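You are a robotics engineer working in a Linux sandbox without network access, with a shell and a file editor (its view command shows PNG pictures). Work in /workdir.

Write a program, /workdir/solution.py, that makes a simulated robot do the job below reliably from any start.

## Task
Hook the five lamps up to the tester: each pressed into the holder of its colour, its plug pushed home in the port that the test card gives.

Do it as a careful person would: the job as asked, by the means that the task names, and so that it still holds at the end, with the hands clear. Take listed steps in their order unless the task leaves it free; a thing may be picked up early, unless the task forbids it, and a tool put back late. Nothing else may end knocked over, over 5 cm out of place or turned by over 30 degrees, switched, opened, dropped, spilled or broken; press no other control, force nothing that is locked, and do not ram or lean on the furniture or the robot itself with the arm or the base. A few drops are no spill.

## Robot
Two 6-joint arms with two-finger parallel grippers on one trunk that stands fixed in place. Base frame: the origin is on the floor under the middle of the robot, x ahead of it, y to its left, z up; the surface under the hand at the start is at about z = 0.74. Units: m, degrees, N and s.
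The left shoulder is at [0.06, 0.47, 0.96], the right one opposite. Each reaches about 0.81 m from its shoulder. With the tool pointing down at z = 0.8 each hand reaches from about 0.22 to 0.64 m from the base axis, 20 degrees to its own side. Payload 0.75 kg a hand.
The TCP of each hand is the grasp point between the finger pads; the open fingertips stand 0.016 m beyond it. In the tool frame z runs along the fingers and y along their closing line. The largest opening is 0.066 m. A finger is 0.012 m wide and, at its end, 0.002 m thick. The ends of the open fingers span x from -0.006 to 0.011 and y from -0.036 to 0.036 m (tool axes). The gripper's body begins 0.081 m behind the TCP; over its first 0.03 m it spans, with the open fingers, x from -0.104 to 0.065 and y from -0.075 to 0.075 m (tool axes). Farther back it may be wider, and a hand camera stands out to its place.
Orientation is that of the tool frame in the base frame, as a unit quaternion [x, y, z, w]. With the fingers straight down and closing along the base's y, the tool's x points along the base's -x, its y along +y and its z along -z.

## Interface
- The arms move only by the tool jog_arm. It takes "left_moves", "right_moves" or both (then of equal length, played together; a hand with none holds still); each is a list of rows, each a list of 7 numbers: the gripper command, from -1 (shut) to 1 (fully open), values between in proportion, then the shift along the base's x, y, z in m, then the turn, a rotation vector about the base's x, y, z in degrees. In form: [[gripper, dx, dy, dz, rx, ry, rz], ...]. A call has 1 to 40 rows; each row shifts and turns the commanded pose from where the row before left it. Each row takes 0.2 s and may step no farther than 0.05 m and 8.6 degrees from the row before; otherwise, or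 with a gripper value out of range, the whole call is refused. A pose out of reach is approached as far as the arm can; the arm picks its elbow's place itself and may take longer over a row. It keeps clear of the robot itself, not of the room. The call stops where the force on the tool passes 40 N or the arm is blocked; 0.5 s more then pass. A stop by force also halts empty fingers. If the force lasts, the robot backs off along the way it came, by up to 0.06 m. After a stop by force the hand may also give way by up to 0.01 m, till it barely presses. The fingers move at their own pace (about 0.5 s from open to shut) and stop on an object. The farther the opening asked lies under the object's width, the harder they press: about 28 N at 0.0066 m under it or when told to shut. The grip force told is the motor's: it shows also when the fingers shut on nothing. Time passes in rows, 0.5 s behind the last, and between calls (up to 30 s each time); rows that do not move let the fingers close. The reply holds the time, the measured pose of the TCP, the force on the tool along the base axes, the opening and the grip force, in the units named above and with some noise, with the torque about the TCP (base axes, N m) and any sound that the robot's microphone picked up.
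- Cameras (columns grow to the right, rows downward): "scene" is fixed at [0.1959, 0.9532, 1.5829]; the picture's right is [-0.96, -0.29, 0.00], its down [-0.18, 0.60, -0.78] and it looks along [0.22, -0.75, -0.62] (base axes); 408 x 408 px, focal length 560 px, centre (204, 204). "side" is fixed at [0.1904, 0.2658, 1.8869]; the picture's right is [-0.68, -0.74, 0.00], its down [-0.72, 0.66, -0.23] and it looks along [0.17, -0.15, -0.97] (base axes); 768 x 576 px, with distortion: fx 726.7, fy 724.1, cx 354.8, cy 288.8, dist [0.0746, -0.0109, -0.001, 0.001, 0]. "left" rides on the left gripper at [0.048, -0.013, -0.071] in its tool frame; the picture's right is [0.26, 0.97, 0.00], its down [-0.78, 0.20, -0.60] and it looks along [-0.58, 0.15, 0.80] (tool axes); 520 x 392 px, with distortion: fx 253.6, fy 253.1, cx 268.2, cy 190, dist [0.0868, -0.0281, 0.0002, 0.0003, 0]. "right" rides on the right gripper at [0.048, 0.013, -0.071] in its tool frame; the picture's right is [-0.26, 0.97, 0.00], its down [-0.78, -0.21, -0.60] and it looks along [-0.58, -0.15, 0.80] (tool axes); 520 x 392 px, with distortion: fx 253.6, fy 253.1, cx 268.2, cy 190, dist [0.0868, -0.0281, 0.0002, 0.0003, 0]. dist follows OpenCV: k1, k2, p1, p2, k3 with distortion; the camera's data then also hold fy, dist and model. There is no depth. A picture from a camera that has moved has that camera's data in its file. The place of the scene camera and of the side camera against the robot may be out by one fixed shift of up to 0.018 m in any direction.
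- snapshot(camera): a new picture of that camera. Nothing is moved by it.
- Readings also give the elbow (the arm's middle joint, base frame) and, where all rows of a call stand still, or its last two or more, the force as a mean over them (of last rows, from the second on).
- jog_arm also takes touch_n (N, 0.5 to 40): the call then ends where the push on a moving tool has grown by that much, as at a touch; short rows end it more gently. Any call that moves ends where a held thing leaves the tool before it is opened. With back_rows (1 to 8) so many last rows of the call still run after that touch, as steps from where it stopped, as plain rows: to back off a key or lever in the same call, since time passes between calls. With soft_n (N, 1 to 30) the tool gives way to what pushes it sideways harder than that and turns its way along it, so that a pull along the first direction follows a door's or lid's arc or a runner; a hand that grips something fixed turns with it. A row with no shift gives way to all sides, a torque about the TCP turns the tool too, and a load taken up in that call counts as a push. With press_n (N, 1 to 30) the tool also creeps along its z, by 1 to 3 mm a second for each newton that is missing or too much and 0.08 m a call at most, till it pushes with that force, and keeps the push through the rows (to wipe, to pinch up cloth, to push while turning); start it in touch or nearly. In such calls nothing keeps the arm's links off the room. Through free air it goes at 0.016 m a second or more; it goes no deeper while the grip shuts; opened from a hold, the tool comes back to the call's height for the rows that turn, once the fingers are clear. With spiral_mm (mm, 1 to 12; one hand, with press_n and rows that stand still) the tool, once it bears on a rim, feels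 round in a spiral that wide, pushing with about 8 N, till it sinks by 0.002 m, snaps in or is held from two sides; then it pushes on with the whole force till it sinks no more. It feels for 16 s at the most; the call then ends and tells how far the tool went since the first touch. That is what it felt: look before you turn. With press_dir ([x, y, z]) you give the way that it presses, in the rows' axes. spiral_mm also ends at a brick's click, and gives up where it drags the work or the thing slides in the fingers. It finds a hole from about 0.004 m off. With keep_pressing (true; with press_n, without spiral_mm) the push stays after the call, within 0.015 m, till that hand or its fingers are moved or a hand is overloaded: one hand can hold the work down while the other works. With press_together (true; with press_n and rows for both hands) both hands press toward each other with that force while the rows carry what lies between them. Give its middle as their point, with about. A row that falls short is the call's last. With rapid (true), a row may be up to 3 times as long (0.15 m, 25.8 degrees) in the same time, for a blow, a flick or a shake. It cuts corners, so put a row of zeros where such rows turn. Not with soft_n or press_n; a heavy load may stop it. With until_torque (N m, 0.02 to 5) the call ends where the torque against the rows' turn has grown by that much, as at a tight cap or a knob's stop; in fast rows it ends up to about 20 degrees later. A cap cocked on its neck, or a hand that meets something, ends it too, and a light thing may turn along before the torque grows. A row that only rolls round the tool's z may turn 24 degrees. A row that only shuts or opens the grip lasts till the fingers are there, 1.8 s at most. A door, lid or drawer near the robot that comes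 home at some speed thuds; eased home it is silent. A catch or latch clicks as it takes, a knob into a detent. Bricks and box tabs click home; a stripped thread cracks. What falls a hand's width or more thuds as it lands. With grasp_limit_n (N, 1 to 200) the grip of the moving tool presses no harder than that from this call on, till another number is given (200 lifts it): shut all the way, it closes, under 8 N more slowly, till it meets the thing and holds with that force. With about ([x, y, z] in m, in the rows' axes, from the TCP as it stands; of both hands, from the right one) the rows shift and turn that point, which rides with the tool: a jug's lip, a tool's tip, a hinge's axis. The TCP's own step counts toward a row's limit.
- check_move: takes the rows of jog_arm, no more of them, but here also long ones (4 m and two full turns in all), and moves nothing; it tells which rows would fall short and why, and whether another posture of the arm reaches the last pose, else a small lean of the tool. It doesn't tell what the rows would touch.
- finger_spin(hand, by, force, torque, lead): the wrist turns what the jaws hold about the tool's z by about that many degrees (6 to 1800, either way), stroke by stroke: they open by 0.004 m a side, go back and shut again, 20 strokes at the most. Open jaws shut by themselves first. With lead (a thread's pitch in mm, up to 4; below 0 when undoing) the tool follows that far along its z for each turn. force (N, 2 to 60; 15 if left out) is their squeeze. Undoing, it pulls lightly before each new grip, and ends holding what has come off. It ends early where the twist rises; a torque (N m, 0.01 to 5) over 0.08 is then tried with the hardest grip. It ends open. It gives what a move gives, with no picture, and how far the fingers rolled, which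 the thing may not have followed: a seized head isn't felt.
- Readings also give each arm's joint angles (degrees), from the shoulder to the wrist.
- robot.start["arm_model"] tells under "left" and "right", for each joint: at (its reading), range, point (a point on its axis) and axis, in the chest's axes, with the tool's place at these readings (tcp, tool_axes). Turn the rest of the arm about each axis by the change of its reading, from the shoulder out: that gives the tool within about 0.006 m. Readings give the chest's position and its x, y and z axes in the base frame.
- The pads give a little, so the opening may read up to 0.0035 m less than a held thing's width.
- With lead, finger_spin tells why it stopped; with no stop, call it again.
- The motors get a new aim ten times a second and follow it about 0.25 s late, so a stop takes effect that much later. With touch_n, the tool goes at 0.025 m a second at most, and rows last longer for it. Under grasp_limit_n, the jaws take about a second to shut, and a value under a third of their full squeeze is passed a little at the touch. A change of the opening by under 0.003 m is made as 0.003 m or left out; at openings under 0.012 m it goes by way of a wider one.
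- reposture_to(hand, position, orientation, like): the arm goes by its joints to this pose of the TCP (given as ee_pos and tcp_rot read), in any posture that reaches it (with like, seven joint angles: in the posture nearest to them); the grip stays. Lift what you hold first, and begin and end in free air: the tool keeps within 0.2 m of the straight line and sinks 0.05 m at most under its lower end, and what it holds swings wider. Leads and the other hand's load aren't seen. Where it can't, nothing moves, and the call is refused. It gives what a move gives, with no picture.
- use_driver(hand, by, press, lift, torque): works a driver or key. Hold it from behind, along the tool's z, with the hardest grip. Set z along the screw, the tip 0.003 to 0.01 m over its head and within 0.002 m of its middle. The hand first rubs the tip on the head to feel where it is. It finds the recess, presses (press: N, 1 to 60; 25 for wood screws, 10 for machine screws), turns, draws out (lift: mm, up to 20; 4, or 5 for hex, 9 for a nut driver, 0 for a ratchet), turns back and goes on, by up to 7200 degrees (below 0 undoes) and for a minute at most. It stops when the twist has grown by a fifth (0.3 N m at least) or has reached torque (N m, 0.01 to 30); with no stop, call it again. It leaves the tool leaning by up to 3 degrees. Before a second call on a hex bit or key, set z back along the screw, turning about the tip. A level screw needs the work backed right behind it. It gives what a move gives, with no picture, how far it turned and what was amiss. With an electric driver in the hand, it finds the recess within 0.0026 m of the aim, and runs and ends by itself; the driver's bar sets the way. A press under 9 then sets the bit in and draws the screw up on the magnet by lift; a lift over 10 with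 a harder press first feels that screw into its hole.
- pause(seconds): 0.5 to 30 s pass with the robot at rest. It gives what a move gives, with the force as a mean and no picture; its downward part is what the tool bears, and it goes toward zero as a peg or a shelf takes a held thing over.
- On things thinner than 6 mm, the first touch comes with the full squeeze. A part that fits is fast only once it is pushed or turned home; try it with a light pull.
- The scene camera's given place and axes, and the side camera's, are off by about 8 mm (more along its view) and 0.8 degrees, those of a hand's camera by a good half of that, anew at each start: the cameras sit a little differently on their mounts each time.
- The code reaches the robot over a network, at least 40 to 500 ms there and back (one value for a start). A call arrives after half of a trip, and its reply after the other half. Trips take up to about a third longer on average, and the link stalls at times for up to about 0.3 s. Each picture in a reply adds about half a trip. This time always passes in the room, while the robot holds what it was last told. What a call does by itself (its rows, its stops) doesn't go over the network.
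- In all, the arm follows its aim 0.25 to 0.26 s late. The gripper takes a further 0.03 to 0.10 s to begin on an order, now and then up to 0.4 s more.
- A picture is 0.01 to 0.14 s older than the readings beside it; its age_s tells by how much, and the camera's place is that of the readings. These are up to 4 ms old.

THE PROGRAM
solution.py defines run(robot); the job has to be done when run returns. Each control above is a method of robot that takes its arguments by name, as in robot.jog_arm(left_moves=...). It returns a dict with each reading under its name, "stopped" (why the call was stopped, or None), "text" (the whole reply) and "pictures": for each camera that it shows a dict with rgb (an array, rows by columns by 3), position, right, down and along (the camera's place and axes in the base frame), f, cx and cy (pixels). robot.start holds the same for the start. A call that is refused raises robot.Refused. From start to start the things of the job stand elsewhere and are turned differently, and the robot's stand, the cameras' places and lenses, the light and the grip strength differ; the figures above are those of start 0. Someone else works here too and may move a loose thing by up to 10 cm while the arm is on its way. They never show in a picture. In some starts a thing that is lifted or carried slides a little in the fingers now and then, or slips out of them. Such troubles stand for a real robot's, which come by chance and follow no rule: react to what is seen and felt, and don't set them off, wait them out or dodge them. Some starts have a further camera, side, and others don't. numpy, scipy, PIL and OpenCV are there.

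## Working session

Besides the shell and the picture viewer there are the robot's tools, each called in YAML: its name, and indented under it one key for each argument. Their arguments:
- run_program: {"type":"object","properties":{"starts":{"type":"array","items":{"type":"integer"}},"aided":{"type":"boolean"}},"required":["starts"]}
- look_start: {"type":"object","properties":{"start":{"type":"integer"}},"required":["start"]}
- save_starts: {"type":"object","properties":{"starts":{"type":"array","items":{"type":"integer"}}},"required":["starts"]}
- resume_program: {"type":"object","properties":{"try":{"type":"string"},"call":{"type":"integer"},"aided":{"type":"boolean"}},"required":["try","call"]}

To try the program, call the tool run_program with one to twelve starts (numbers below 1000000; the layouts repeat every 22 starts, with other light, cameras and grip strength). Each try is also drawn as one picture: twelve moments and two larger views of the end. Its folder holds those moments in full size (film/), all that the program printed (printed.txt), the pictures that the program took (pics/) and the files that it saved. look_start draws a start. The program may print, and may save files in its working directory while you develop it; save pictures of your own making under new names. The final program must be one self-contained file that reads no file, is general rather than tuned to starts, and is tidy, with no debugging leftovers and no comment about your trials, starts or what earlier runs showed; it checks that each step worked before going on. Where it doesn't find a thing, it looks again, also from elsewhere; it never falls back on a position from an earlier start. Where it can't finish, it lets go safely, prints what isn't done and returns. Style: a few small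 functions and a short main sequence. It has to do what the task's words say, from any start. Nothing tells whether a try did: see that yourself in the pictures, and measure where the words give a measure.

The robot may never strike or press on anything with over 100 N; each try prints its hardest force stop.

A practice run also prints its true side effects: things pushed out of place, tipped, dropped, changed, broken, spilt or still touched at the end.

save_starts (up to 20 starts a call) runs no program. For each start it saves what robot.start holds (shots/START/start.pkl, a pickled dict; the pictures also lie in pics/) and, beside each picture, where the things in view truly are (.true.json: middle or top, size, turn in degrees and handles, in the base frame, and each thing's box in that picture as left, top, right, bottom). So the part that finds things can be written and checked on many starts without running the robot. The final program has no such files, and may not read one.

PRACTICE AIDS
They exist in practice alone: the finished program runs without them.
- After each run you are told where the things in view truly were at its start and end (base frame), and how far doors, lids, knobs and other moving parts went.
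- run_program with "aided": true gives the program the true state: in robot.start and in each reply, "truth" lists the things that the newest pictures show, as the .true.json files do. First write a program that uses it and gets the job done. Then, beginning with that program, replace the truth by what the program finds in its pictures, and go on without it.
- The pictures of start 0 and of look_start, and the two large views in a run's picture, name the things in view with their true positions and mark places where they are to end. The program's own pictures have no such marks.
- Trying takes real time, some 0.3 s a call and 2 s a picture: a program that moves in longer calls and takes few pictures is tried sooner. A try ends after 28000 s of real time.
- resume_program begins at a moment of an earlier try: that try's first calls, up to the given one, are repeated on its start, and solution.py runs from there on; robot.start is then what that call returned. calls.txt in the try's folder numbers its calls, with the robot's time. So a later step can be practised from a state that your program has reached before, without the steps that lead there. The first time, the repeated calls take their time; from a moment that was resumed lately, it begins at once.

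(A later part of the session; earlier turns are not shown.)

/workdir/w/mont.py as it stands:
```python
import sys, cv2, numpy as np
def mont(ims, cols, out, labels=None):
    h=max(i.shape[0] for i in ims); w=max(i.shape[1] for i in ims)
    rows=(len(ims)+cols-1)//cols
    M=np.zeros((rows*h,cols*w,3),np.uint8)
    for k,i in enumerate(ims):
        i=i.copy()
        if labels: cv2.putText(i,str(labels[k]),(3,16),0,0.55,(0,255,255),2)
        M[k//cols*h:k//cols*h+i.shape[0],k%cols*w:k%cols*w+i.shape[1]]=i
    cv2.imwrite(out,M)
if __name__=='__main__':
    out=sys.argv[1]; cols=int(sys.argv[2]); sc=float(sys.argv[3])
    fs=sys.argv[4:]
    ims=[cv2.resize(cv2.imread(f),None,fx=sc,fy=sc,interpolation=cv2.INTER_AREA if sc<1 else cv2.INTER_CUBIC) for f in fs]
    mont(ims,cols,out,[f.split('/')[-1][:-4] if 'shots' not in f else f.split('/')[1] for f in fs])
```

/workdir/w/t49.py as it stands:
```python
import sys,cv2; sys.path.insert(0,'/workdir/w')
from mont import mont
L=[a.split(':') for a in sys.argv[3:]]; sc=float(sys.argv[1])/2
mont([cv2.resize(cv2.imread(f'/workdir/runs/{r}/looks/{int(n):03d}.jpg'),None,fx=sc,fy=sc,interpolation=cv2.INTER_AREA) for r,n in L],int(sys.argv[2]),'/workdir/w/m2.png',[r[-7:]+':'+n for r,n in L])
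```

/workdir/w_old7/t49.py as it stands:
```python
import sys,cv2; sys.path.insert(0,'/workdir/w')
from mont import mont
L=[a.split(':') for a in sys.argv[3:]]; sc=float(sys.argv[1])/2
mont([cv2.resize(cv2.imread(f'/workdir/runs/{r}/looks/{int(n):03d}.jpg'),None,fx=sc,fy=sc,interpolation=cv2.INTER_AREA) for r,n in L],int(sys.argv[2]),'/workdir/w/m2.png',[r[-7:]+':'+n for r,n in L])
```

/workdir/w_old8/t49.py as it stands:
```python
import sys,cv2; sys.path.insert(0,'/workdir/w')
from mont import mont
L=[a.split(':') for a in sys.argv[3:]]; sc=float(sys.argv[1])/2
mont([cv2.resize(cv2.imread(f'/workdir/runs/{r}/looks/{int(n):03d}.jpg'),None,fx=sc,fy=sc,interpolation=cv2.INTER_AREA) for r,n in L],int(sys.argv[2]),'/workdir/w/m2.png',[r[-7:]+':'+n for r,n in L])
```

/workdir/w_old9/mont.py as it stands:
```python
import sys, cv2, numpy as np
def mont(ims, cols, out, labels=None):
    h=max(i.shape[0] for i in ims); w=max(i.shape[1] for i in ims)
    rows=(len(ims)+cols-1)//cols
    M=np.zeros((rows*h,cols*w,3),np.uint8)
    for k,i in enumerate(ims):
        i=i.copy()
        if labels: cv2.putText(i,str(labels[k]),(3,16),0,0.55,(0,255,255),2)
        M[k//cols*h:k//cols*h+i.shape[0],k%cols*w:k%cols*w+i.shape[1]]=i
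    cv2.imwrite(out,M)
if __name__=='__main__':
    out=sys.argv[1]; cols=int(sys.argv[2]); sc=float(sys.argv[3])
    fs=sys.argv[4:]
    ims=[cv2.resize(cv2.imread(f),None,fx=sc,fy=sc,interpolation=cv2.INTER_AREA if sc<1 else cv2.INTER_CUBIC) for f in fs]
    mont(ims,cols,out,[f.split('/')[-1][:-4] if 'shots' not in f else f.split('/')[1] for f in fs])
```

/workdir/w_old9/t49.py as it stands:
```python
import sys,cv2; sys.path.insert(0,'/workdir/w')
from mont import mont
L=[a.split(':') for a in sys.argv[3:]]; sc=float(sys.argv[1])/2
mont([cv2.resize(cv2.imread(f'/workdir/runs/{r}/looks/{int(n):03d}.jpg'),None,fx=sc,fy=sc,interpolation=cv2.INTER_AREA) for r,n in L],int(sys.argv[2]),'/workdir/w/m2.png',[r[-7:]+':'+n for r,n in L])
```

```bash
cd /workdir/w && python3 t49.py 1 3 054_start11414:{74,75,76,77,85,86}
```

```text
(no output)
```

View /workdir/w/m2.png

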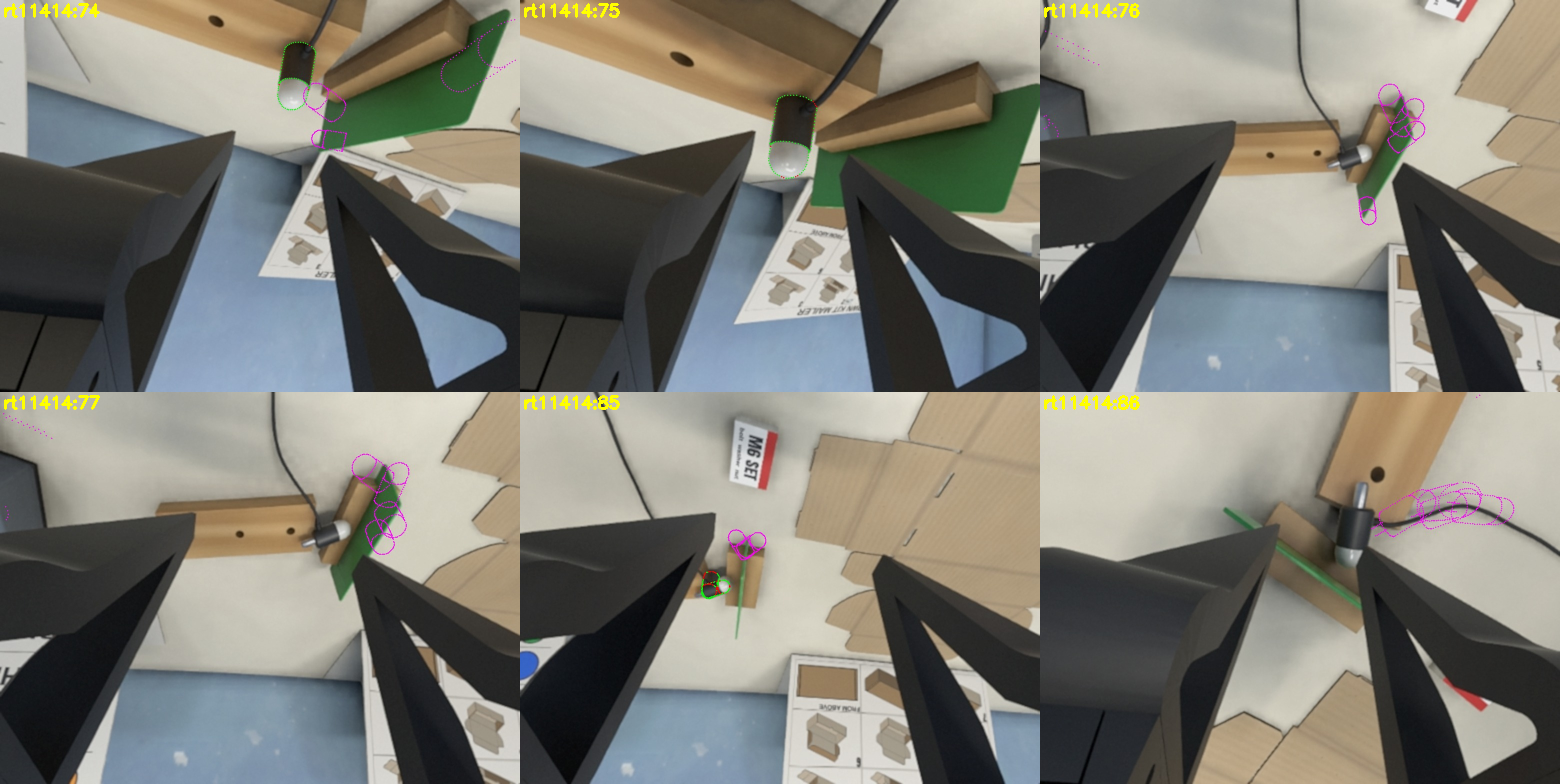

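```bash
cd /workdir && ls && ls w | head -100 && wc -l w/p*.py && cat w/p4_job.py
```

```text
pics
runs
shots
solution.py
start0
w
w_old10
w_old11
w_old12
w_old13
w_old5
w_old6
w_old7
w_old8
w_old9
__pycache__
build.py
cands.pkl
cands2.pkl
core.py
core_old.py
dev.py
dev_old.py
devsol.py
discs.pkl
e1.py
e2.py
e3.py
e4.py
ed.py
fit0.py
front.npy
good_051.py
gt.pkl
held.pkl
held.py
hull.pkl
kin.py
layouts.py
lg.py
lint.py
lk.py
log.txt
loose.pkl
ls.py
lz.py
m1.png
m19.png
m2.png
m3.png
m41.png
masks.pkl
mont.py
mounts.pkl
multi.pkl
o1.txt
o2.txt
off.py
old.py
p1_see.py
p2_card.py
p3_arm.py
p4_job.py
rows.pkl
shape.py
t10.py
t11.py
t12.py
t13.py
t14.py
t15.py
t16.py
t17.py
t18.py
t19.py
t2.py
t20.py
t21.py
t22.py
t23.py
t24.py
t25.py
t26.py
t27.py
t28.py
t29.py
t3.py
t30.py
t31.py
t32.py
t33.py
t34.py
t35.py
t36.py
t37.py
t38.py
t39.py
t4.py
t40.py
t41.py
t42.py
t43.py
t44.py
t45.py
t46.py
t47.py
t48.py
t49.py
t5.py
t50.py
t51.py
t52.py
t53.py
t54.py
t55.py
  493 w/p1_see.py
   73 w/p2_card.py
  189 w/p3_arm.py
  679 w/p4_job.py
 1434 total


# ---------------------------------------------------------------- planning

CHEST_FRONT, CHEST_TOP, TIP_RADIUS = 0.192, 0.843, 0.0025
BODY = pose(), [CHEST_FRONT, 0.6, CHEST_TOP]
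AREA = list(grid([0.25, 0.37, 0.49, 0.61], np.arange(-0.45, 0.46, 0.15)).reshape(-1, 2))


def hand_points(opening):
    """Points along the gripper's outermost edges, in the tool's frame."""
    y = opening / 2
    edges = [([-0.004, y + 0.001, 0.017], [-0.028, y + 0.008, -0.06]), ([0.01, y + 0.002, 0.017], [0.02, y + 0.026, -0.03]),
             ([0.02, y + 0.026, -0.03], [0.02, 0.078, -0.075]), ([0.02, 0.078, -0.075], [-0.035, 0.078, -0.075]),
             ([-0.035, 0.078, -0.075], [-0.11, 0.02, -0.075]), ([0.03, 0.015, -0.055], [0.07, 0.025, -0.07]), ([0.07, 0.025, -0.07], [0.045, 0.03, -0.2]),
             ([-0.02, 0.078, -0.12], [-0.03, 0.045, -0.23])]
    half = np.vstack([np.linspace(a, b, 6) for a, b in edges])
    return np.vstack([half, half * [1, -1, 1]])


def clearance(tools, opening, boxes):
    """For each tool pose, the least distance from the hand to the boxes (pose of the middle, half sizes) and from its body to the table."""
    hand = hand_points(opening)
    points = hand @ tools[:, :3, :3].swapaxes(1, 2) + tools[:, None, :3, 3]
    beyond = np.array([abs(place(inv(M), points)) - half for M, half in boxes])
    over_table = points[:, hand[:, 2] < -0.05, 2].min(1) - TABLE - 0.012
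    return np.minimum((norm(np.maximum(beyond, 0), axis=3) + np.minimum(beyond.max(3), 0)).min((0, 2)), over_table)


def crowding(room, scale):
    return np.exp(np.minimum(-room / scale, 5))


def in_socket(goal):
    return goal[2, 3] > -0.04


def tip(thing, arm, socket):
    """Where the round tip of a held thing's pin is, in a socket's frame."""
    return place(inv(socket) @ arm.pose @ arm.held, (thing.PIN - TIP_RADIUS) * X) + TIP_RADIUS * X


def poised(thing, distance, slant):
    """The pose, in a socket's frame, of a thing whose tip stands this far before it."""
    return pose(-(distance + TIP_RADIUS) * X) @ turn('Y', slant) @ pose((TIP_RADIUS - thing.PIN) * X)


class Move:
    """One hand's way of taking a thing to a goal in the tester's frame: the angle of its grip, its roll at either end,
    the skew by which the closing fingers turn a thing that lies, and the slant at which the pin meets the socket."""

    def __init__(self, cost, arm, goal, angle, skew, pick_roll, put_roll):
        self.cost, self.arm, self.goal, self.angle, self.skew = cost, arm, goal, angle, skew
        self.pick_roll, self.put_roll, self.slant = turn('X', pick_roll), turn('X', put_roll), 0

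    def grip(self, thing):
        return thing.swivel('Z', self.skew) @ self.pick_roll @ thing.grip(self.angle, not upright(thing.pose))


class Job:
    ROLLS = np.arange(-180, 180, 10)

    def __init__(self, robot):
        self.arms = left, right = Arm(robot, 'left'), Arm(robot, 'right')
        left.other, right.other = right, left
        self.lamps, self.plugs = ({colour: kind(colour) for colour in PAINT} for kind in (Lamp, Plug))
        self.things = [*self.lamps.values(), *self.plugs.values()]
        self.tester = self.colours = self.racks = self.front = None
        self.booked = []

    def obstacles(self, but=None):
        """The robot's body, the tester, the lamps and the plugs in its ports, as boxes."""
        boxes = [BODY]
        if self.tester is not None:
            boxes.append((self.tester @ pose(-0.0275 * Z), [0.055, 0.13, 0.0275]))
        standing = [thing for thing in self.things if thing.pose is not None and (isinstance(thing, Lamp) or thing.seat is not None)]
        return boxes + [thing.box(thing.pose) for thing in standing if thing is not but]

    def effort(self, arm, tools, opening, thing=None, margin=0.012):
        """The cost of each tool pose, from the arm's posture and from what is near the hand."""
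        busy = [] if arm.other.held is None else arm.other.boxes()
        return arm.strain(tools) + crowding(clearance(tools, opening, self.obstacles(thing) + busy), margin)

    def grip_costs(self, arm, thing, M, lying):
        """The cost of holding the thing at pose M, or a little farther from the shoulder, for each of its grips and each roll about its axis."""
        tools = M @ np.array([turn('X', roll) for roll in self.ROLLS]) @ np.array([thing.grip(angle, lying) for angle in thing.ANGLES])[:, None]
        costs = (tools[..., 2, 1] / (0.25 if M[2, 3] < TABLE + 0.018 else 0.7)) ** 2 + 100 * (tools[..., 2, 2] > -0.45)
        costs[costs > 6] = 100
        tools, outward = tools[costs < 100], pose(0.012 * unit((M[:3, 3] - arm.shoulder) * [1, 1, 0]))
        booked = [thing.box(self.tester @ seat) for seat in self.booked if apart(self.tester @ seat, M) > 0.01]
        room = np.minimum(clearance(tools, thing.WIDTH + 0.018, self.obstacles(thing) + booked), clearance(tools @ back(0.06), 0.03, [BODY]))
        costs[costs < 100] += arm.strain(outward @ tools) + 0.5 * arm.strain(tools @ back(0.09)) + 0.6 * crowding(room, 0.004)
        return costs

    def best_move(self, thing, start, goal, arms=None):
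        """The easiest way for one hand to take the thing from a pose to a goal. A lamp's lead should end up towards the robot,
        a plug's push should not have too long a lever on the shoulder, and a lamp that fell among other things is taken from straight above."""
        angles, end, moves = np.array(list(thing.ANGLES)), self.tester @ goal, []
        loose = not upright(start) and start[2, 3] < TABLE + 0.03 and (thing.seat is None or start is not thing.pose)
        liking = np.minimum(list(thing.ANGLES.values()), 50 if in_socket(goal) else 0.3)
        if loose and isinstance(thing, Lamp):
            liking += 7 * min(self.cramped(start), 1) ** 2 * abs(np.sin(np.radians(angles)))
        first, last = self.ROLLS[:, None], self.ROLLS
        twist = upright(start) * (first / 60) ** 4 + upright(goal) * (((last - first) / 70) ** 2 + (last / 110) ** 2 + (last / 75) ** 4)
        corners = isinstance(thing, Plug) * 0.3 * (((first + 45) % 90 - 45) / 10) ** 2
        for arm in arms or self.arms:
            lever = in_socket(goal) * abs(np.cross(end[:3, 3] - arm.shoulder, end[:3, 0])[2])
            failed = sum(0.5 + 0.5 * (abs(move.angle - angles) < 8) for move in thing.failures[-4:] if move.arm is arm)
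            put = self.grip_costs(arm, thing, end, not upright(start)) + (liking + failed)[:, None] + crowding(0.62 - lever, 0.05)
            for skew in (0, -13, 13, -26, 26) if loose else (0,):
                pick = self.grip_costs(arm, thing, start @ thing.swivel('Z', skew), not upright(start)) + (skew / 45) ** 2
                cost = pick[:, :, None] + put[:, None] + twist + corners
                a, i, j = np.unravel_index(cost.argmin(), cost.shape)
                moves.append(Move(cost.min(), arm, goal, angles[a], skew, self.ROLLS[i], self.ROLLS[j]))
        return min(moves, key=lambda move: move.cost)

    def by_way_of(self, thing, stop):
        """The first of two moves that take a thing home with a stop on the way, at the cost of both."""
        move = self.best_move(thing, thing.pose, stop)
        move.cost += 1 + self.best_move(thing, self.tester @ stop, thing.home).cost
        if not in_socket(stop):
            move.cost += 0.5 + upright(thing.pose) + self.unfit(thing, self.tester @ stop)
        return move

    def free_holders(self, thing):
        taken = [lamp.seat for lamp in self.lamps.values() if lamp.seat is not None]
        return [holder(k) for k in range(5) if isinstance(thing, Lamp) and all(apart(holder(k), seat) > 0.01 for seat in taken)]

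    def table_stops(self, thing):
        """The best places on the table to put a thing down for another grip."""
        spots = [pose([x, y, thing.WIDTH / 2 - 0.055]) for x, y in grid([-0.13, -0.18, -0.22], np.arange(-0.21, 0.22, 0.07)).reshape(-1, 2)]
        spots.sort(key=lambda spot: self.unfit(thing, self.tester @ spot) + 3 * abs((self.tester @ spot)[1, 3]))
        return [spot @ turn('Z', yaw) for spot in spots[:7] for yaw in (-50, 0, 50)]

    def plan(self, thing):
        moves = [self.best_move(thing, thing.pose, thing.home)]
        for stops, worth_it in ((self.free_holders, 2), (self.table_stops, 3 + upright(thing.pose))):
            if min(move.cost for move in moves) > worth_it and not thing.at_home():
                moves += [self.by_way_of(thing, stop) for stop in stops(thing)]
        return min(moves, key=lambda move: move.cost)

    def covers(self, colour, M):
        """How likely the loop of this colour's lead, once it is hooked up, hangs over a loose thing at pose M."""
        if M is None:
            return 0.5
        x, y, _ = place(inv(self.tester) @ M, Plug.STATION * X)
        ends = sorted(things[colour].home[1, 3] for things in (self.lamps, self.plugs))
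        return ramp(x, -0.23, -0.16) * ramp(abs(y - np.clip(y, *ends)), 0.09, 0.035)

    def cramped(self, M):
        """The cost of lying by the racks, or farther out than anything lay at first, where other things may stand or the table may end."""
        x, y, _ = M[:3, 3]
        room = [2 * (x - self.front), norm(self.racks - [x, y], axis=1).min() - 0.06, y + 0.025 - self.racks[:, 1].min(), self.racks[:, 1].max() + 0.025 - y]
        return crowding(np.array(room), 0.02).sum()

    def unfit(self, thing, M):
        """The cost of a loose thing lying at pose M: among the hooked-up leads, by a loose plug, beyond its lead's reach, or cramped."""
        buried = max((self.covers(colour, M) for colour, plug in self.plugs.items() if plug.seat is not None), default=0)
        far = isinstance(thing, Plug) * crowding(LEAD - apart(self.tester @ self.lamps[thing.colour].home, M), 0.012)
        near = sum(crowding(apart(plug.pose, M) - 0.02, 0.02) for plug in self.plugs.values() if plug is not thing and plug.pose is not None)
        return 4 * buried + near + far + self.cramped(M)

    def order(self):
        """The order of the colours that leaves a free holder for each hand-over and buries no loose plug under a lead."""
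        homes, costs = {colour: k for k, colour in enumerate(self.colours)}, {}
        self.booked = [holder(k) for k in range(5)]
        for (colour, lamp), k in itertools.product(self.lamps.items(), range(5)):
            costs[colour, k] = 0 if lamp.pose is None else (self.best_move(lamp, lamp.pose, lamp.home) if k == homes[colour] else self.by_way_of(lamp, holder(k))).cost
        self.booked = []

        def cost(order):
            moves = sum(min(costs[colour, homes[later]] for later in order[i:]) for i, colour in enumerate(order))
            return moves + 1.5 * sum(self.covers(earlier, self.plugs[later].pose) for earlier, later in itertools.combinations(order, 2))
        return min(itertools.permutations(self.colours), key=cost)

    # ------------------------------------------------------------ looking

    def use(self, arm):
        """Sends idle hands other than this one out of the way."""
        for other in self.arms:
            if other is not arm and other.held is None and apart(other.pose, other.rest) > 0.05:
                other.travel(other.rest, 0.03)
        return arm

    def perch(self, spot, offset, arms, plumb=1.0):
        """The easiest way for a hand to stand at an offset (in its own axes) from a spot: the cost, the hand and its pose."""
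        leans = grid(np.arange(-75, 76, 15), np.arange(0, 51, 10)).reshape(-1, 2)
        tools = np.array([pose(spot) @ leaning(*lean) @ pose(offset) for lean in leans])
        sights = tools[:, :3, :3] @ (arms[0].mount[:3, 3] + offset)
        past_body = spot[0] + sights[:, 0] / sights[:, 2] * (CHEST_TOP - spot[2]) - CHEST_FRONT
        liking = plumb * norm((leans - [0, 12]) / [60, 35], axis=1) ** 2 + crowding(past_body - 0.008, 0.01)
        arm, costs = min(((arm, self.effort(arm, tools, 0.066) + liking) for arm in arms), key=lambda item: item[1].min())
        return costs.min(), arm, tools[costs.argmin()]

    def hover(self, spot, offset, arms):
        _, arm, tool = self.perch(spot, offset, arms)
        if arm.held is None:
            arm.grip = 1.0
        self.use(arm).travel(tool, 0.03)
        return arm

    def overlook(self, spot, arms=None, distance=0.18):
        return self.hover(spot, [0.04, 0, -distance], arms or self.arms).look()

    def see_tester(self, view, doubt, least=0.55):
        """Measures the tester anew, and with it what sits in it; tells whether it shows."""
        model = tester_model(self.colours, [ball for thing in self.things for ball in thing.balls()])

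        def attempt(guess, doubt):
            M, share = fit(view, model, guess, [doubt] * 3 + [doubt / 3] * 3, least)
            return (M, share) if M is None or abs(M[2, 3] - TESTER_TOP) < 0.04 and M[2, 2] > 0.975 else (None, 0)
        M, share = attempt(self.tester, doubt)
        for seek in (lambda: swing_tester(view, self.tester, self.colours), lambda: spot_tester(view, self.colours)[0]):
            guess = seek() if share < 0.65 else None
            if guess is not None:
                M, share = max((M, share), attempt(guess, 8.5), key=lambda item: item[1])
        if M is not None:
            self.tester = M
            for thing in self.things:
                thing.pose = thing.pose if thing.seat is None else M @ thing.seat
        return M is not None

    def find_tester(self, arms=None):
        middle = np.array([0.5, -0.03, TESTER_TOP]) if self.tester is None else self.tester[:3, 3]
        for shift in ([0, 0], [-0.09, 0], [0.06, -0.1], [0.06, 0.1], [-0.07, -0.12], [-0.07, 0.12], [0.1, 0], [-0.16, 0]):
            view = self.overlook(middle + [*shift, 0] + 0.03 * X, arms, 0.22)
            guess, colours = spot_tester(view, self.colours)
            if guess is not None:
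                self.tester, self.colours = guess, colours
                if self.see_tester(view, 7):
                    return view
        raise Setback('the tester was not found')

    def read_card(self):
< truncated lines 357-531 >
...re its socket."""
        return self.tester @ move.goal @ move.put_roll @ poised(thing, distance, move.slant) @ inv(move.arm.held)

    def see_both(self, thing, arm, doubt):
        """Measures the held thing and the tester in one picture; tells whether the tester shows."""
        view = arm.look()
        self.see_held(view, thing, arm)
        return self.see_tester(view, doubt, 0.4)

    def carry(self, thing, move):
        """Carries the thing to a place from which the hand can see all of the tester."""
        arm, attitude = move.arm, (move.goal @ move.put_roll @ thing.grip(move.angle, False))[:3, :3]
        for _ in range(3):
            arm.travel(self.tester @ pose([-0.015, move.goal[1, 3], 0], attitude) @ back(0.12))
            before = self.tester
            if not self.see_both(thing, arm, 8):
                self.find_tester([arm])
            elif apart(before, self.tester) < 0.035:
                return
        raise Setback('the tester could not be made out')

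    def reconsider(self, thing, move):
        """Suits the roll at the socket to the way the thing sits in the fingers. A lamp may also go in at a slant, or to another holder."""
        slants = range(-24, 25, 8) if upright(move.goal) else [0]
        options = list(itertools.product([move.goal] + self.free_holders(thing), range(-60, 61, 10), slants))
        tools = np.array([self.tester @ goal @ move.put_roll @ turn('X', roll) @ poised(thing, 0.012, slant) for goal, roll, slant in options]) @ inv(move.arm.held)
        costs = self.effort(move.arm, tools, thing.WIDTH, thing, 0.004) + crowding(-tools[:, 2, 2] - 0.45, 0.06)
        costs += [(roll / 30) ** 2 + 3 * (goal is not move.goal) + np.sqrt(abs(slant)) / 2.5 for goal, roll, slant in options]
        if costs.min() > 8:
            raise Setback(f'the {thing.name} sits askew in the fingers')
        move.goal, roll, move.slant = options[costs.argmin()]
        move.put_roll = move.put_roll @ turn('X', roll)

    def line_up(self, thing, move, beside):
        """Brings the pin just before its socket, or as far beside that as asked. The readings' error changes
        on the way down, so the pin and the socket are measured again until the hand has all but got there."""
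        arm = move.arm
        self.carry(thing, move)
        self.reconsider(thing, move)
        arm.go(pose(0.03 * Z) @ self.aim(thing, move, 0.012), 0.015)
        run_up = arm.run_up((self.tester @ move.goal)[:3, 0], 0.006)
        for doubt in (6, 4, 2.5, 2.5, 2.5):
            if not self.see_both(thing, arm, doubt) and doubt < 6:
                raise Setback('the tester does not show from near by')
            lookout = self.aim(thing, move, 0.006)
            step = gap(arm.pose, lookout)
            if norm(step[:3]) < 0.005 and norm(step[3:]) < np.radians(3):
                break
            if arm.strain(lookout[None])[0] > 5:
                raise Setback('the socket is out of reach')
            arm.land(lookout, run_up, 0.003)
        socket = self.tester @ move.goal
        for _ in range(4):
            miss = np.r_[-0.002, beside] - tip(thing, arm, socket)
            if norm(miss * [0.5, 1, 1]) > 0.001:
                arm.step(socket[:3, :3] @ miss * (1 if norm(miss) > 0.0015 else 0.7), run_up)

    def straighten(self, thing, move):
        """Swings a slanting lamp back in the fingers: while its pin stands on the tester, the hand shifts till it slants the other way."""
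        arm, socket = move.arm, self.tester @ move.goal @ move.put_roll
        for _ in range(4):
            self.see_held(arm.look(), thing, arm)
            if tip(thing, arm, socket)[0] > thing.ENTERED:
                break
            swing = arm.pose @ arm.held - socket @ turn('Y', -10 * np.sign(move.slant))
            arm.jog(split(0.025 * swing[:3, 0] * [1, 1, 0], 0.003))

    def poke(self, thing, move):
        """Moves the pin on gently and tells whether it has entered the socket."""
        arm, socket = move.arm, self.tester @ move.goal
        arm.jog(split(0.008 * socket[:3, 0], 0.003))
        arm.bear(4.5 * socket[:3, 0])
        if move.slant:
            self.straighten(thing, move)
        x, y, z = tip(thing, arm, socket)
        return x - 0.5 * np.hypot(y, z) > thing.ENTERED

    def hold_down(self, arm, y):
        """Sets a hand's shut fingertips on the tester's top, as near to the line y as it can, and bears down."""
        before = self.tester
        if not self.see_tester(self.overlook(place(self.tester, [0, y / 2 + arm.shoulder[1] / 8, 0]), [arm]), 9):
            raise Setback('the other hand does not see the tester')
        busy = [(self.tester @ inv(before) @ M, half) for M, half in arm.other.boxes()]
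        spots = grid([-0.035, 0.035], np.arange(-0.108, 0.11, 0.024), [0]).reshape(-1, 3)
        outward = heading(place(self.tester, y * Y) - arm.shoulder)
        leans = [leaning(outward + yaw, tilt) @ turn('Z', roll) @ back(0.017) for yaw, tilt, roll in grid([-35, -18, 0, 18, 35], [25, 42, 55], [-95, -70, -35, 0, 35, 70, 95]).reshape(-1, 3)]
        tools = np.array([pose(spot + 0.012 * Z) @ leans for spot in place(self.tester, spots)]).reshape(-1, 4, 4)
        costs = arm.strain(tools) + crowding(clearance(tools, 0, self.obstacles()), 0.005) + crowding(clearance(tools, 0, busy) - 0.012, 0.008)
        choice = np.argmin(costs + 100 * (costs > 5) + np.repeat(abs(spots[:, 1] - y) * (8 + 200 * abs(y)) + 0.2 * (spots[:, 0] < 0), len(leans)))
        if costs[choice] > 5:
            raise Setback('the other hand cannot reach the tester')
        arm.grip = -1.0
        arm.travel(pose(0.03 * Z) @ tools[choice])
        if arm.land(tools[choice], arm.run_up(-Z, 0.006), 0.004) < 0.016:
            arm.bear(-7 * Z, -0.012 * Z)
            for _ in range(3):
                if norm(arm.force) < 27:
                    arm.bear(arm.push - min((32 - norm(arm.force)) / 1.5, 6) * Z)

    @contextlib.contextmanager
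    def steadied(self, arm, y):
        """The tester would slide under a plug's push, so this hand holds it down meanwhile."""
        tester = self.tester
        with contextlib.suppress(Setback):
            self.hold_down(arm, y)
        self.tester = tester
        yield
        with contextlib.suppress(Setback):
            arm.bear(0 * Z, 0.03 * Z)
            arm.travel(arm.rest, 0.03)

    def press_home(self, thing, arm):
        """Pushes harder step by step, with a wiggle against the friction, till the thing snaps in or the hand has gone too far for that."""
        socket, start, aimed = self.tester @ thing.home, arm.pose, 0
        along, across, _ = socket[:3, :3].T
        deepest = max(1.3 * thing.PIN, tip(thing, arm, socket)[0] + 0.005)
        wiggle = np.outer([1, 1, -1, -1, -1, -1, 1, 1], min(0.00125, 5 / arm.stiffness(across)) * across)
        with contextlib.nullcontext() if arm.snapped or upright(thing.home) else self.steadied(arm.other, thing.home[1, 3]), contextlib.suppress(Setback):
            for step in range(11):
                if arm.snapped or tip(thing, arm, socket)[0] > deepest:
                    break
                gone = np.clip(gap(start, arm.pose)[:3] @ along, aimed, thing.PIN / 2.5)
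                more = np.clip((36 - norm(arm.force)) / 3, 0, 2.3) * (norm(arm.push) < 25)
                arm.bear(arm.push + more * unit(along - 0.25 * Z), (gone - aimed) * along, wiggle if step > 1 else ())
                aimed = gone
            arm.bear(0 * X)
        thing.snapped = thing.done = arm.snapped

    def let_go(self, arm):
        arm.held = None
        if arm.push.any():
            arm.bear(0 * X)
        if arm.grip == -1:
            arm.set_opening(arm.opening + 0.016)
        arm.jog(split(gap(arm.pose, arm.pose @ back(0.06)), 0.015))

    def set_down(self, thing, arm, stops):
        """Lays the thing down near the best of some stops, where the table is bare and it can be taken again, as flat as the grip allows."""
        def best(places, costs=0):
            pitches = np.arange(0, 91, 15)
            rests = [pose(max((thing.PIN - thing.STATION) * np.sin(np.radians(pitch)) - thing.WIDTH / 2, 0) * Z) @ thing.swivel('YX', pitch, roll)
                     for roll in (0, 180) for pitch in pitches]
            tools = places[:, None] @ rests @ inv(arm.held)
            efforts = self.effort(arm, tools.reshape(-1, 4, 4), arm.opening, thing, 0.005).reshape(len(places), -1) + np.tile(pitches, 2) / 60
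            costs += efforts.min(1) + [self.unfit(thing, M) for M in places]
            i = min(np.argsort(costs)[:10], key=lambda i: costs[i] + self.best_move(thing, places[i], thing.home).cost / 2)
            return places[i], tools[i, efforts[i].argmin()]
        stop = inv(self.tester) @ best(self.tester @ stops)[0]
        view = self.overlook(place(self.tester, stop[:3, 3]), [arm], 0.15)
        self.see_tester(view, 9)
        shifts = grid(np.arange(-0.04, 0.041, 0.02), np.arange(-0.06, 0.061, 0.02), [0]).reshape(-1, 3)
        places = np.array([self.tester @ pose(shift) @ stop for shift in shifts])
        around = grid(*2 * [np.linspace(-0.027, 0.027, 19)], [0]).reshape(-1, 3)
        M, tool = best(places, 6 * view.at(view.marks(), (places @ pose(thing.MIDDLE))[:, None, :3, 3] + around).mean(1) + norm(shifts, axis=1) / 0.15)
        arm.travel(pose(0.03 * Z) @ tool)
        arm.land(pose(0.005 * Z) @ tool, arm.run_up(-Z, 0.006), 0.003)
        thing.pose = pointing(M[:3, 3], M[:3, 0])

    def insert(self, thing, move):
        """Puts the pin into a socket, and presses it home if that is the thing's own and the grip is good for that.
        A pin tends to stray away from the shoulder, so after a miss it is aimed a little beside the socket."""
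        arm = move.arm
        aims = np.array([[0, 0], [0.8, -0.3], [-1, -0.5], [1.8, -0.5], [0.3, 1.3]]) + [ramp(move.angle, 120, 145), thing.BEST_AIM]
        for beside in 0.001 * aims * [np.sign(arm.shoulder[1]), 1]:
            arm.snapped = entered = False
            with contextlib.suppress(Setback):
                self.line_up(thing, move, beside)
                entered = self.poke(thing, move)
            if arm.opening < 0.006:
                raise Setback(f'the {thing.name} slipped out of the fingers')
            if entered:
                thing.seat = move.goal @ move.put_roll @ (inv(move.pick_roll) if upright(move.goal) else np.eye(4))
                if thing.at_home() and (arm.snapped or move.angle < 140 and not move.slant):
                    self.press_home(thing, arm)
                if thing.done or not thing.at_home() or self.see_both(thing, arm, 4) and tip(thing, arm, self.tester @ thing.home)[0] > thing.PIN / 2:
                    thing.pose = self.tester @ thing.seat
                    return
            thing.seat = None
            arm.bear(0 * X, -0.03 * (self.tester @ move.goal)[:3, 0])
        raise Setback(f'the {thing.name} did not go into its socket')

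    def advance(self, thing, move):
        """Takes the gripped thing to the move's goal. What stays well out of its socket under a second push may rest on a lead, and is put in anew."""
        arm, again = move.arm, thing.at_home()
        if again:
            arm.snapped = False
            self.press_home(thing, arm)
            if thing.done or thing.proud < 0.003:
                return
        self.lift(thing, arm)
        if isinstance(thing, Lamp) and move.goal is thing.home:
            self.lay_out(thing, arm, again)
        if in_socket(move.goal):
            self.insert(thing, move)
        else:
            self.set_down(thing, arm, [move.goal])

    def recover(self, thing):
        """After a setback, sets down what is still held loose and takes the hands away."""
        for arm in self.arms:
            if arm.held is not None and thing.seat is None:
                M = arm.pose @ arm.held
                thing.pose = pose([*M[:2, 3], TABLE])
                with contextlib.suppress(Setback):
                    if arm.opening > 0.006:
                        arm.bear(0 * X, -0.025 * M[:3, 0])
                        self.set_down(thing, arm, self.table_stops(thing))
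            with contextlib.suppress(Setback):
                if arm.held is not None or arm.pose[2, 3] < CLEAR - 0.07:
                    self.let_go(arm)

    def mount(self, thing):
        """Takes a thing home, in as many moves and attempts as that needs."""
        lost = isinstance(thing, Plug) or thing.pose is None or thing.handled
        for _ in range(8):
            move = None
            try:
                if thing.done or self.arms[0].time > PATIENCE or lost and not self.find(thing) or thing.done:
                    return
                move = self.plan(thing)
                move = self.approach(thing, move)
                self.pick(thing, move)
                self.advance(thing, move)
                self.let_go(move.arm)
                lost = False
            except Setback as setback:
                print(f'{setback}; trying again')
                self.recover(thing)
                lost = True
            if move and (lost or thing.at_home()):
                thing.failures.append(move)

    def check(self):
        """Takes back the mark 'done' from each thing that doesn't show at home from any of several places,
        and, if more were heard to pop out, from those that stand out the farthest."""
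        doubted = [thing for thing in self.things if thing.done]
        for spot in ([-0.07, 0.06, 0], [-0.07, -0.06, 0], [-0.11, 0, 0], [-0.02, 0.12, 0], [-0.02, -0.12, 0]):
            if doubted:
                view = self.overlook(place(self.tester, spot), distance=0.15)
                if not self.see_tester(view, 9):
                    view = self.find_tester()
                doubted = [thing for thing in doubted if not (self.see_seated(view, thing) and thing.done)]
        for thing in doubted:
            thing.done = False
        for thing in sorted((thing for thing in self.things if thing.done), key=lambda thing: thing.proud)[self.arms[0].snaps:]:
            thing.done = thing.snapped = False


def run(robot):
    job = Job(robot)
    try:
        job.find_tester()
        ports = job.read_card()
        for k, colour in enumerate(job.colours):
            job.lamps[colour].home, job.plugs[colour].home = holder(k), port(ports[colour])
        job.survey()
        order = job.order()
        for _ in range(5):
            for colour in order:
                job.mount(job.lamps[colour])
                if job.lamps[colour].done:
                    job.mount(job.plugs[colour])
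            job.check()
            if all(thing.done for thing in job.things):
                break
    except Setback as setback:
        print(setback)
    with contextlib.suppress(Setback):
        job.use(None)
    missing = [thing.name for thing in job.things if not thing.done]
    print('Not done: ' + ', '.join(missing) if missing else 'All five lamps are hooked up.')
```

```bash
cd /workdir && sed -n 218,400p w/p4_job.py
```

```text
            self.tester = M
            for thing in self.things:
                thing.pose = thing.pose if thing.seat is None else M @ thing.seat
        return M is not None

    def find_tester(self, arms=None):
        middle = np.array([0.5, -0.03, TESTER_TOP]) if self.tester is None else self.tester[:3, 3]
        for shift in ([0, 0], [-0.09, 0], [0.06, -0.1], [0.06, 0.1], [-0.07, -0.12], [-0.07, 0.12], [0.1, 0], [-0.16, 0]):
            view = self.overlook(middle + [*shift, 0] + 0.03 * X, arms, 0.22)
            guess, colours = spot_tester(view, self.colours)
            if guess is not None:
                self.tester, self.colours = guess, colours
                if self.see_tester(view, 7):
                    return view
        raise Setback('the tester was not found')

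    def read_card(self):
        """The port (from 0) for each colour. The fingers hide part of the card, so its two columns are read from different places."""
        colours = digits = None
        for ahead, side in itertools.product((0.12, 0.07, 0.17), (-0.13, 0.13, -0.2, 0.2, -0.06, 0.06)):
            if (digits if side < 0 else colours) is None:
                view = self.overlook(self.tester[:3, 3] + [ahead, side, 0], distance=0.22)
                faces = [card_face(view, self.tester, yaw) for yaw in (0, -10, 10, -20, 20)]
                sure, reading = max((read_digits(*face) for face in faces), key=lambda item: item[0])
                digits = digits or (reading if sure > 0.45 else None)
                colours = colours or next(filter(None, (read_dots(*face) for face in faces)), None)
        if not (colours and digits):
            raise Setback('the test card could not be read')
        return dict(zip(colours, digits))

    def see_seated(self, view, thing):
        """Tells whether the thing shows in its socket, and notes whether it is all the way home there."""
        seat = self.tester @ thing.seat
        M, merit = thing.measure(view, seat, [4, 1.5, 1.5, 4, 4, 4])
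        if merit > 0.65:
            thing.pose, thing.proud = M, -(inv(seat) @ M)[0, 3]
            thing.done = thing.snapped and abs(thing.proud) < 0.004
        return merit > 0.65

    def may_lie(self, thing, view, spots, level, reach):
        """Which of some spots at one level the thing can be at."""
        x, y, _ = place(inv(self.tester), spots).T
        ok = (norm(spots - view.eye, axis=1) < 0.4) & (((abs(x) < 0.065) & (abs(y) < 0.14)) == (level > TESTER_TOP))
        lamp = self.lamps[thing.colour]
        if thing is not lamp and lamp.pose is not None:
            ok &= (x < 0.08) & (norm(spots - lamp.pose[:3, 3], axis=1) < LEAD + 0.05)
        for other in (lamp, thing):
            if other.seat is not None or other is not thing and other.pose is not None:
                ok &= norm(np.cross(unit(spots - view.eye), place(other.pose, other.MIDDLE) - view.eye), axis=1) > 1.2 * other.WIDTH
        return ok if thing.pose is None else ok & (norm(spots - thing.pose[:3, 3], axis=1) < reach)

    def sight(self, view, thing, sure, reach=1.0):
        """Looks for a thing in a picture: in its socket, if it has one, or else within reach of where it was."""
        if thing.seat is not None and self.see_seated(view, thing):
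            return True
        last, found = thing.pose, []
        guesses = thing.candidates(view, lambda spots, level: self.may_lie(thing, view, spots, level, reach))
        if last is not None:
            unturned = [pose(place(M, thing.MIDDLE), last[:3, :3]) @ pose(-thing.MIDDLE) for M in guesses if upright(M) == upright(last)]
            guesses = [M for M in guesses if not (upright(M) and upright(last))] + [M for M in unturned if upright(M) or reach < 1 and apart(M, last) < 0.04]
        for guess in guesses:
            M, merit = thing.measure(view, guess, [5, 5, 5, 1, 3, 3] if upright(guess) else [4, 4, 5, 4, 4, 8])
            unlikely = isinstance(thing, Lamp) and not (upright(guess) or thing.handled) or thing.seat is not None
            found.append((merit - 0.2 * unlikely - (0.25 * apart(guess, last) / reach if last is not None else 0), M))
        merit, M = max(found, key=lambda item: item[0], default=(0, None))
        if merit > sure:
            thing.pose, thing.seat, thing.snapped = M, None, False
        return merit > sure

    def see_held(self, view, thing, arm):
        """Measures how the thing sits in the fingers, where it may have slid or tipped. A plug may be held by its edges."""
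        fits, roll = [], 45 * (arm.opening > thing.WIDTH + 0.001)
        for angle in (0, -14, 14, -28, 28):
            guess = arm.pose @ arm.held @ thing.swivel('YX', angle, roll)
            M, share = fit(view, thing.model, guess, [3, 1.4, 1.4, 10, 4, 4] if roll else [3, 0.4, 2, 1, 5, 1], 0.42)
            fits.append((M, 0 if M is None else share - abs(angle) / 400))
            if share > 0.7:
                break
        M, _ = max(fits, key=lambda item: item[1])
        if M is None:
            raise Setback(f'the {thing.name} does not show in the fingers')
        slip = inv(arm.pose @ arm.held) @ M
        arm.held = arm.held @ pointing(slip[:3, 3], slip[:3, 0])
        middle, half = thing.box(M)
        view.hide(place(middle, half * list(itertools.product((-1, 1), repeat=3))))

    def survey(self):
        """Looks over the table until each lamp has shown, and where the plugs lie."""
        x, y, _ = self.tester[:3, 3]
        first = [[x + 0.02, y - 0.27], *([max(x - 0.2, 0.27), y + side] for side in (-0.16, 0, 0.18)), [x + 0.02, y + 0.3]]
        for i, spot in enumerate(first + sorted(AREA, key=lambda spot: norm([spot[0] - x, abs(spot[1] - y) / 2 - 0.14]))):
            if i >= len(first) and all(lamp.pose is not None for lamp in self.lamps.values()):
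                break
            view = self.overlook([*spot, TABLE + 0.02], distance=0.22)
            for thing in self.things:
                if thing.pose is None:
                    self.sight(view, thing, 0.95)
        self.racks = np.array([lamp.pose[:2, 3] for lamp in self.lamps.values() if lamp.pose is not None] + [[x, y - 0.15], [x, y + 0.15]])
        self.front = max(min([plug.pose[0, 3] for plug in self.plugs.values() if plug.pose is not None] + [x - 0.18]), 0.245)

    def find(self, thing):
        """Looks for a thing where it should be, then farther and farther away and with less and less demand; tells whether it showed."""
        lamp = self.lamps[thing.colour]
        expected = self.tester[:2, 3] - [0.2, 0] if thing.pose is None else thing.pose[:2, 3]
        if thing is not lamp and lamp.pose is not None:
            way = expected - lamp.pose[:2, 3]
            expected = lamp.pose[:2, 3] + unit(way) * min(norm(way), LEAD - 0.06)
        for sure, count in ((0.92, 3), (0.8, 9), (0.65, 18)):
            for spot in [expected] + sorted(AREA, key=lambda spot: norm(spot - expected))[:count]:
                view = self.overlook([*spot, TABLE + 0.02])
                self.see_tester(view, 9)
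                if self.sight(view, thing, sure):
                    return True
        return False

    # ------------------------------------------------------------ handling

    def approach(self, thing, move):
        """Brings a hand to where it can take the thing, and plans anew on what it sees from there."""
        for attempt in range(5):
            if move.cost > 12:
                raise Setback(f'no hand can get at the {thing.name}')
            arm = self.use(move.arm)
            arm.grip = (thing.WIDTH + (0.016, 0.01, 0.022)[len(thing.failures) % 3] + abs(move.skew) / 5000) / 0.033 - 1
            arm.travel(thing.pose @ move.grip(thing) @ back(0.09))
            view = arm.look()
            self.see_tester(view, 7)
            if not self.sight(view, thing, 0.55, 0.15):
                raise Setback(f'the {thing.name} is not where it was')
            for lamp in self.lamps.values():
                if lamp is not thing and lamp.seat is None and lamp.pose is not None and apart(lamp.pose, thing.pose) < 0.15:
                    self.sight(view, lamp, 0.85, 0.15)
            if attempt < 3:
                move = self.best_move(thing, thing.pose, move.goal, [arm])
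                move = self.plan(thing) if move.cost > 2.5 + 2 * attempt else move
            lookout = thing.pose @ move.grip(thing) @ back(0.09)
            if move.arm is arm and apart(arm.pose, lookout) < 0.045 + 0.01 * attempt and arm.swing_to(lookout) < 35:
                return move
        raise Setback(f'the {thing.name} could not be made out')

    def pick(self, thing, move):
        arm, grip = move.arm, move.grip(thing)
        run_up = arm.run_up((thing.pose @ grip)[:3, 2], 0.014)
        arm.land(thing.pose @ grip @ back(0.033), run_up, 0.006)
        M, _ = thing.locate(arm.look(), thing.pose, [4, 4, 4, 1, 2, 2] if upright(thing.pose) else [4, 4, 4, 2, 2, 5])
        if M is None:
            raise Setback(f'the {thing.name} does not show from near by')
        thing.pose, thing.handled = M, True
        if arm.land(M @ grip, run_up, 0.0018) > 0.009:
            raise Setback(f'the fingers did not get round the {thing.name}')
        arm.set_opening(0)
        if not thing.WIDTH - 0.004 < arm.opening < thing.WIDEST:
            raise Setback(f'the {thing.name} was not gripped')
        aligned = thing.swivel('Z', move.skew) @ move.pick_roll
        grip = inv(aligned) @ grip
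        grip[[0, 2], 3] = (inv(M @ aligned) @ arm.pose)[[0, 2], 3]
        arm.held = inv(grip)

    def lift(self, thing, arm):
        """Draws the thing out of its socket or off the table."""
        arm.jog(split(-0.045 * thing.pose[:3, 0] if upright(thing.pose) or thing.seat is not None else 0.045 * Z, 0.008))
        thing.seat = None

    def lay_out(self, lamp, arm, anyway):
        """If a held lamp's plug would end up in a bad place, lifts the lamp till the plug hangs free, sets that
        down in a better one and draws the lead straight, so that the plug lies flat and points away from the holder."""
        plug, home, high = self.plugs[lamp.colour], (self.tester @ lamp.home)[:2, 3], TABLE + LEAD + 0.04

        def trailing(way, length):
            return pointing([*home + length * unit(way[:2]), TABLE + 0.006], np.r_[unit(way[:2]), 0])

        def above(spot, height):
            return self.perch([*spot[:2], height], -0.04 * X, [arm], 0.2)

        def onward(M):
            return np.mean([min(self.best_move(plug, M @ plug.swivel('Z', yaw), plug.home).cost, 5) for yaw in (-20, 20)])
        if plug.seat is not None:
            return
        places = [trailing((self.tester @ turn('Z', yaw))[:3, 0], length) for yaw in range(108, 253, 8) for length in (TRAIL, 0.26, 0.2)]
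        costs = [self.unfit(plug, M) + above(M[:3, 3], high)[0] + 5 * (TRAIL - norm(M[:2, 3] - home)) for M in places]
        cost, M = min(((costs[i] + onward(places[i]), places[i]) for i in np.argsort(costs)[:20]), key=lambda item: item[0])
        if plug.pose is not None and norm(plug.pose[:2, 3] - home) > TRAIL - 0.03:
            plug.pose = trailing(plug.pose[:2, 3] - home, TRAIL)
```

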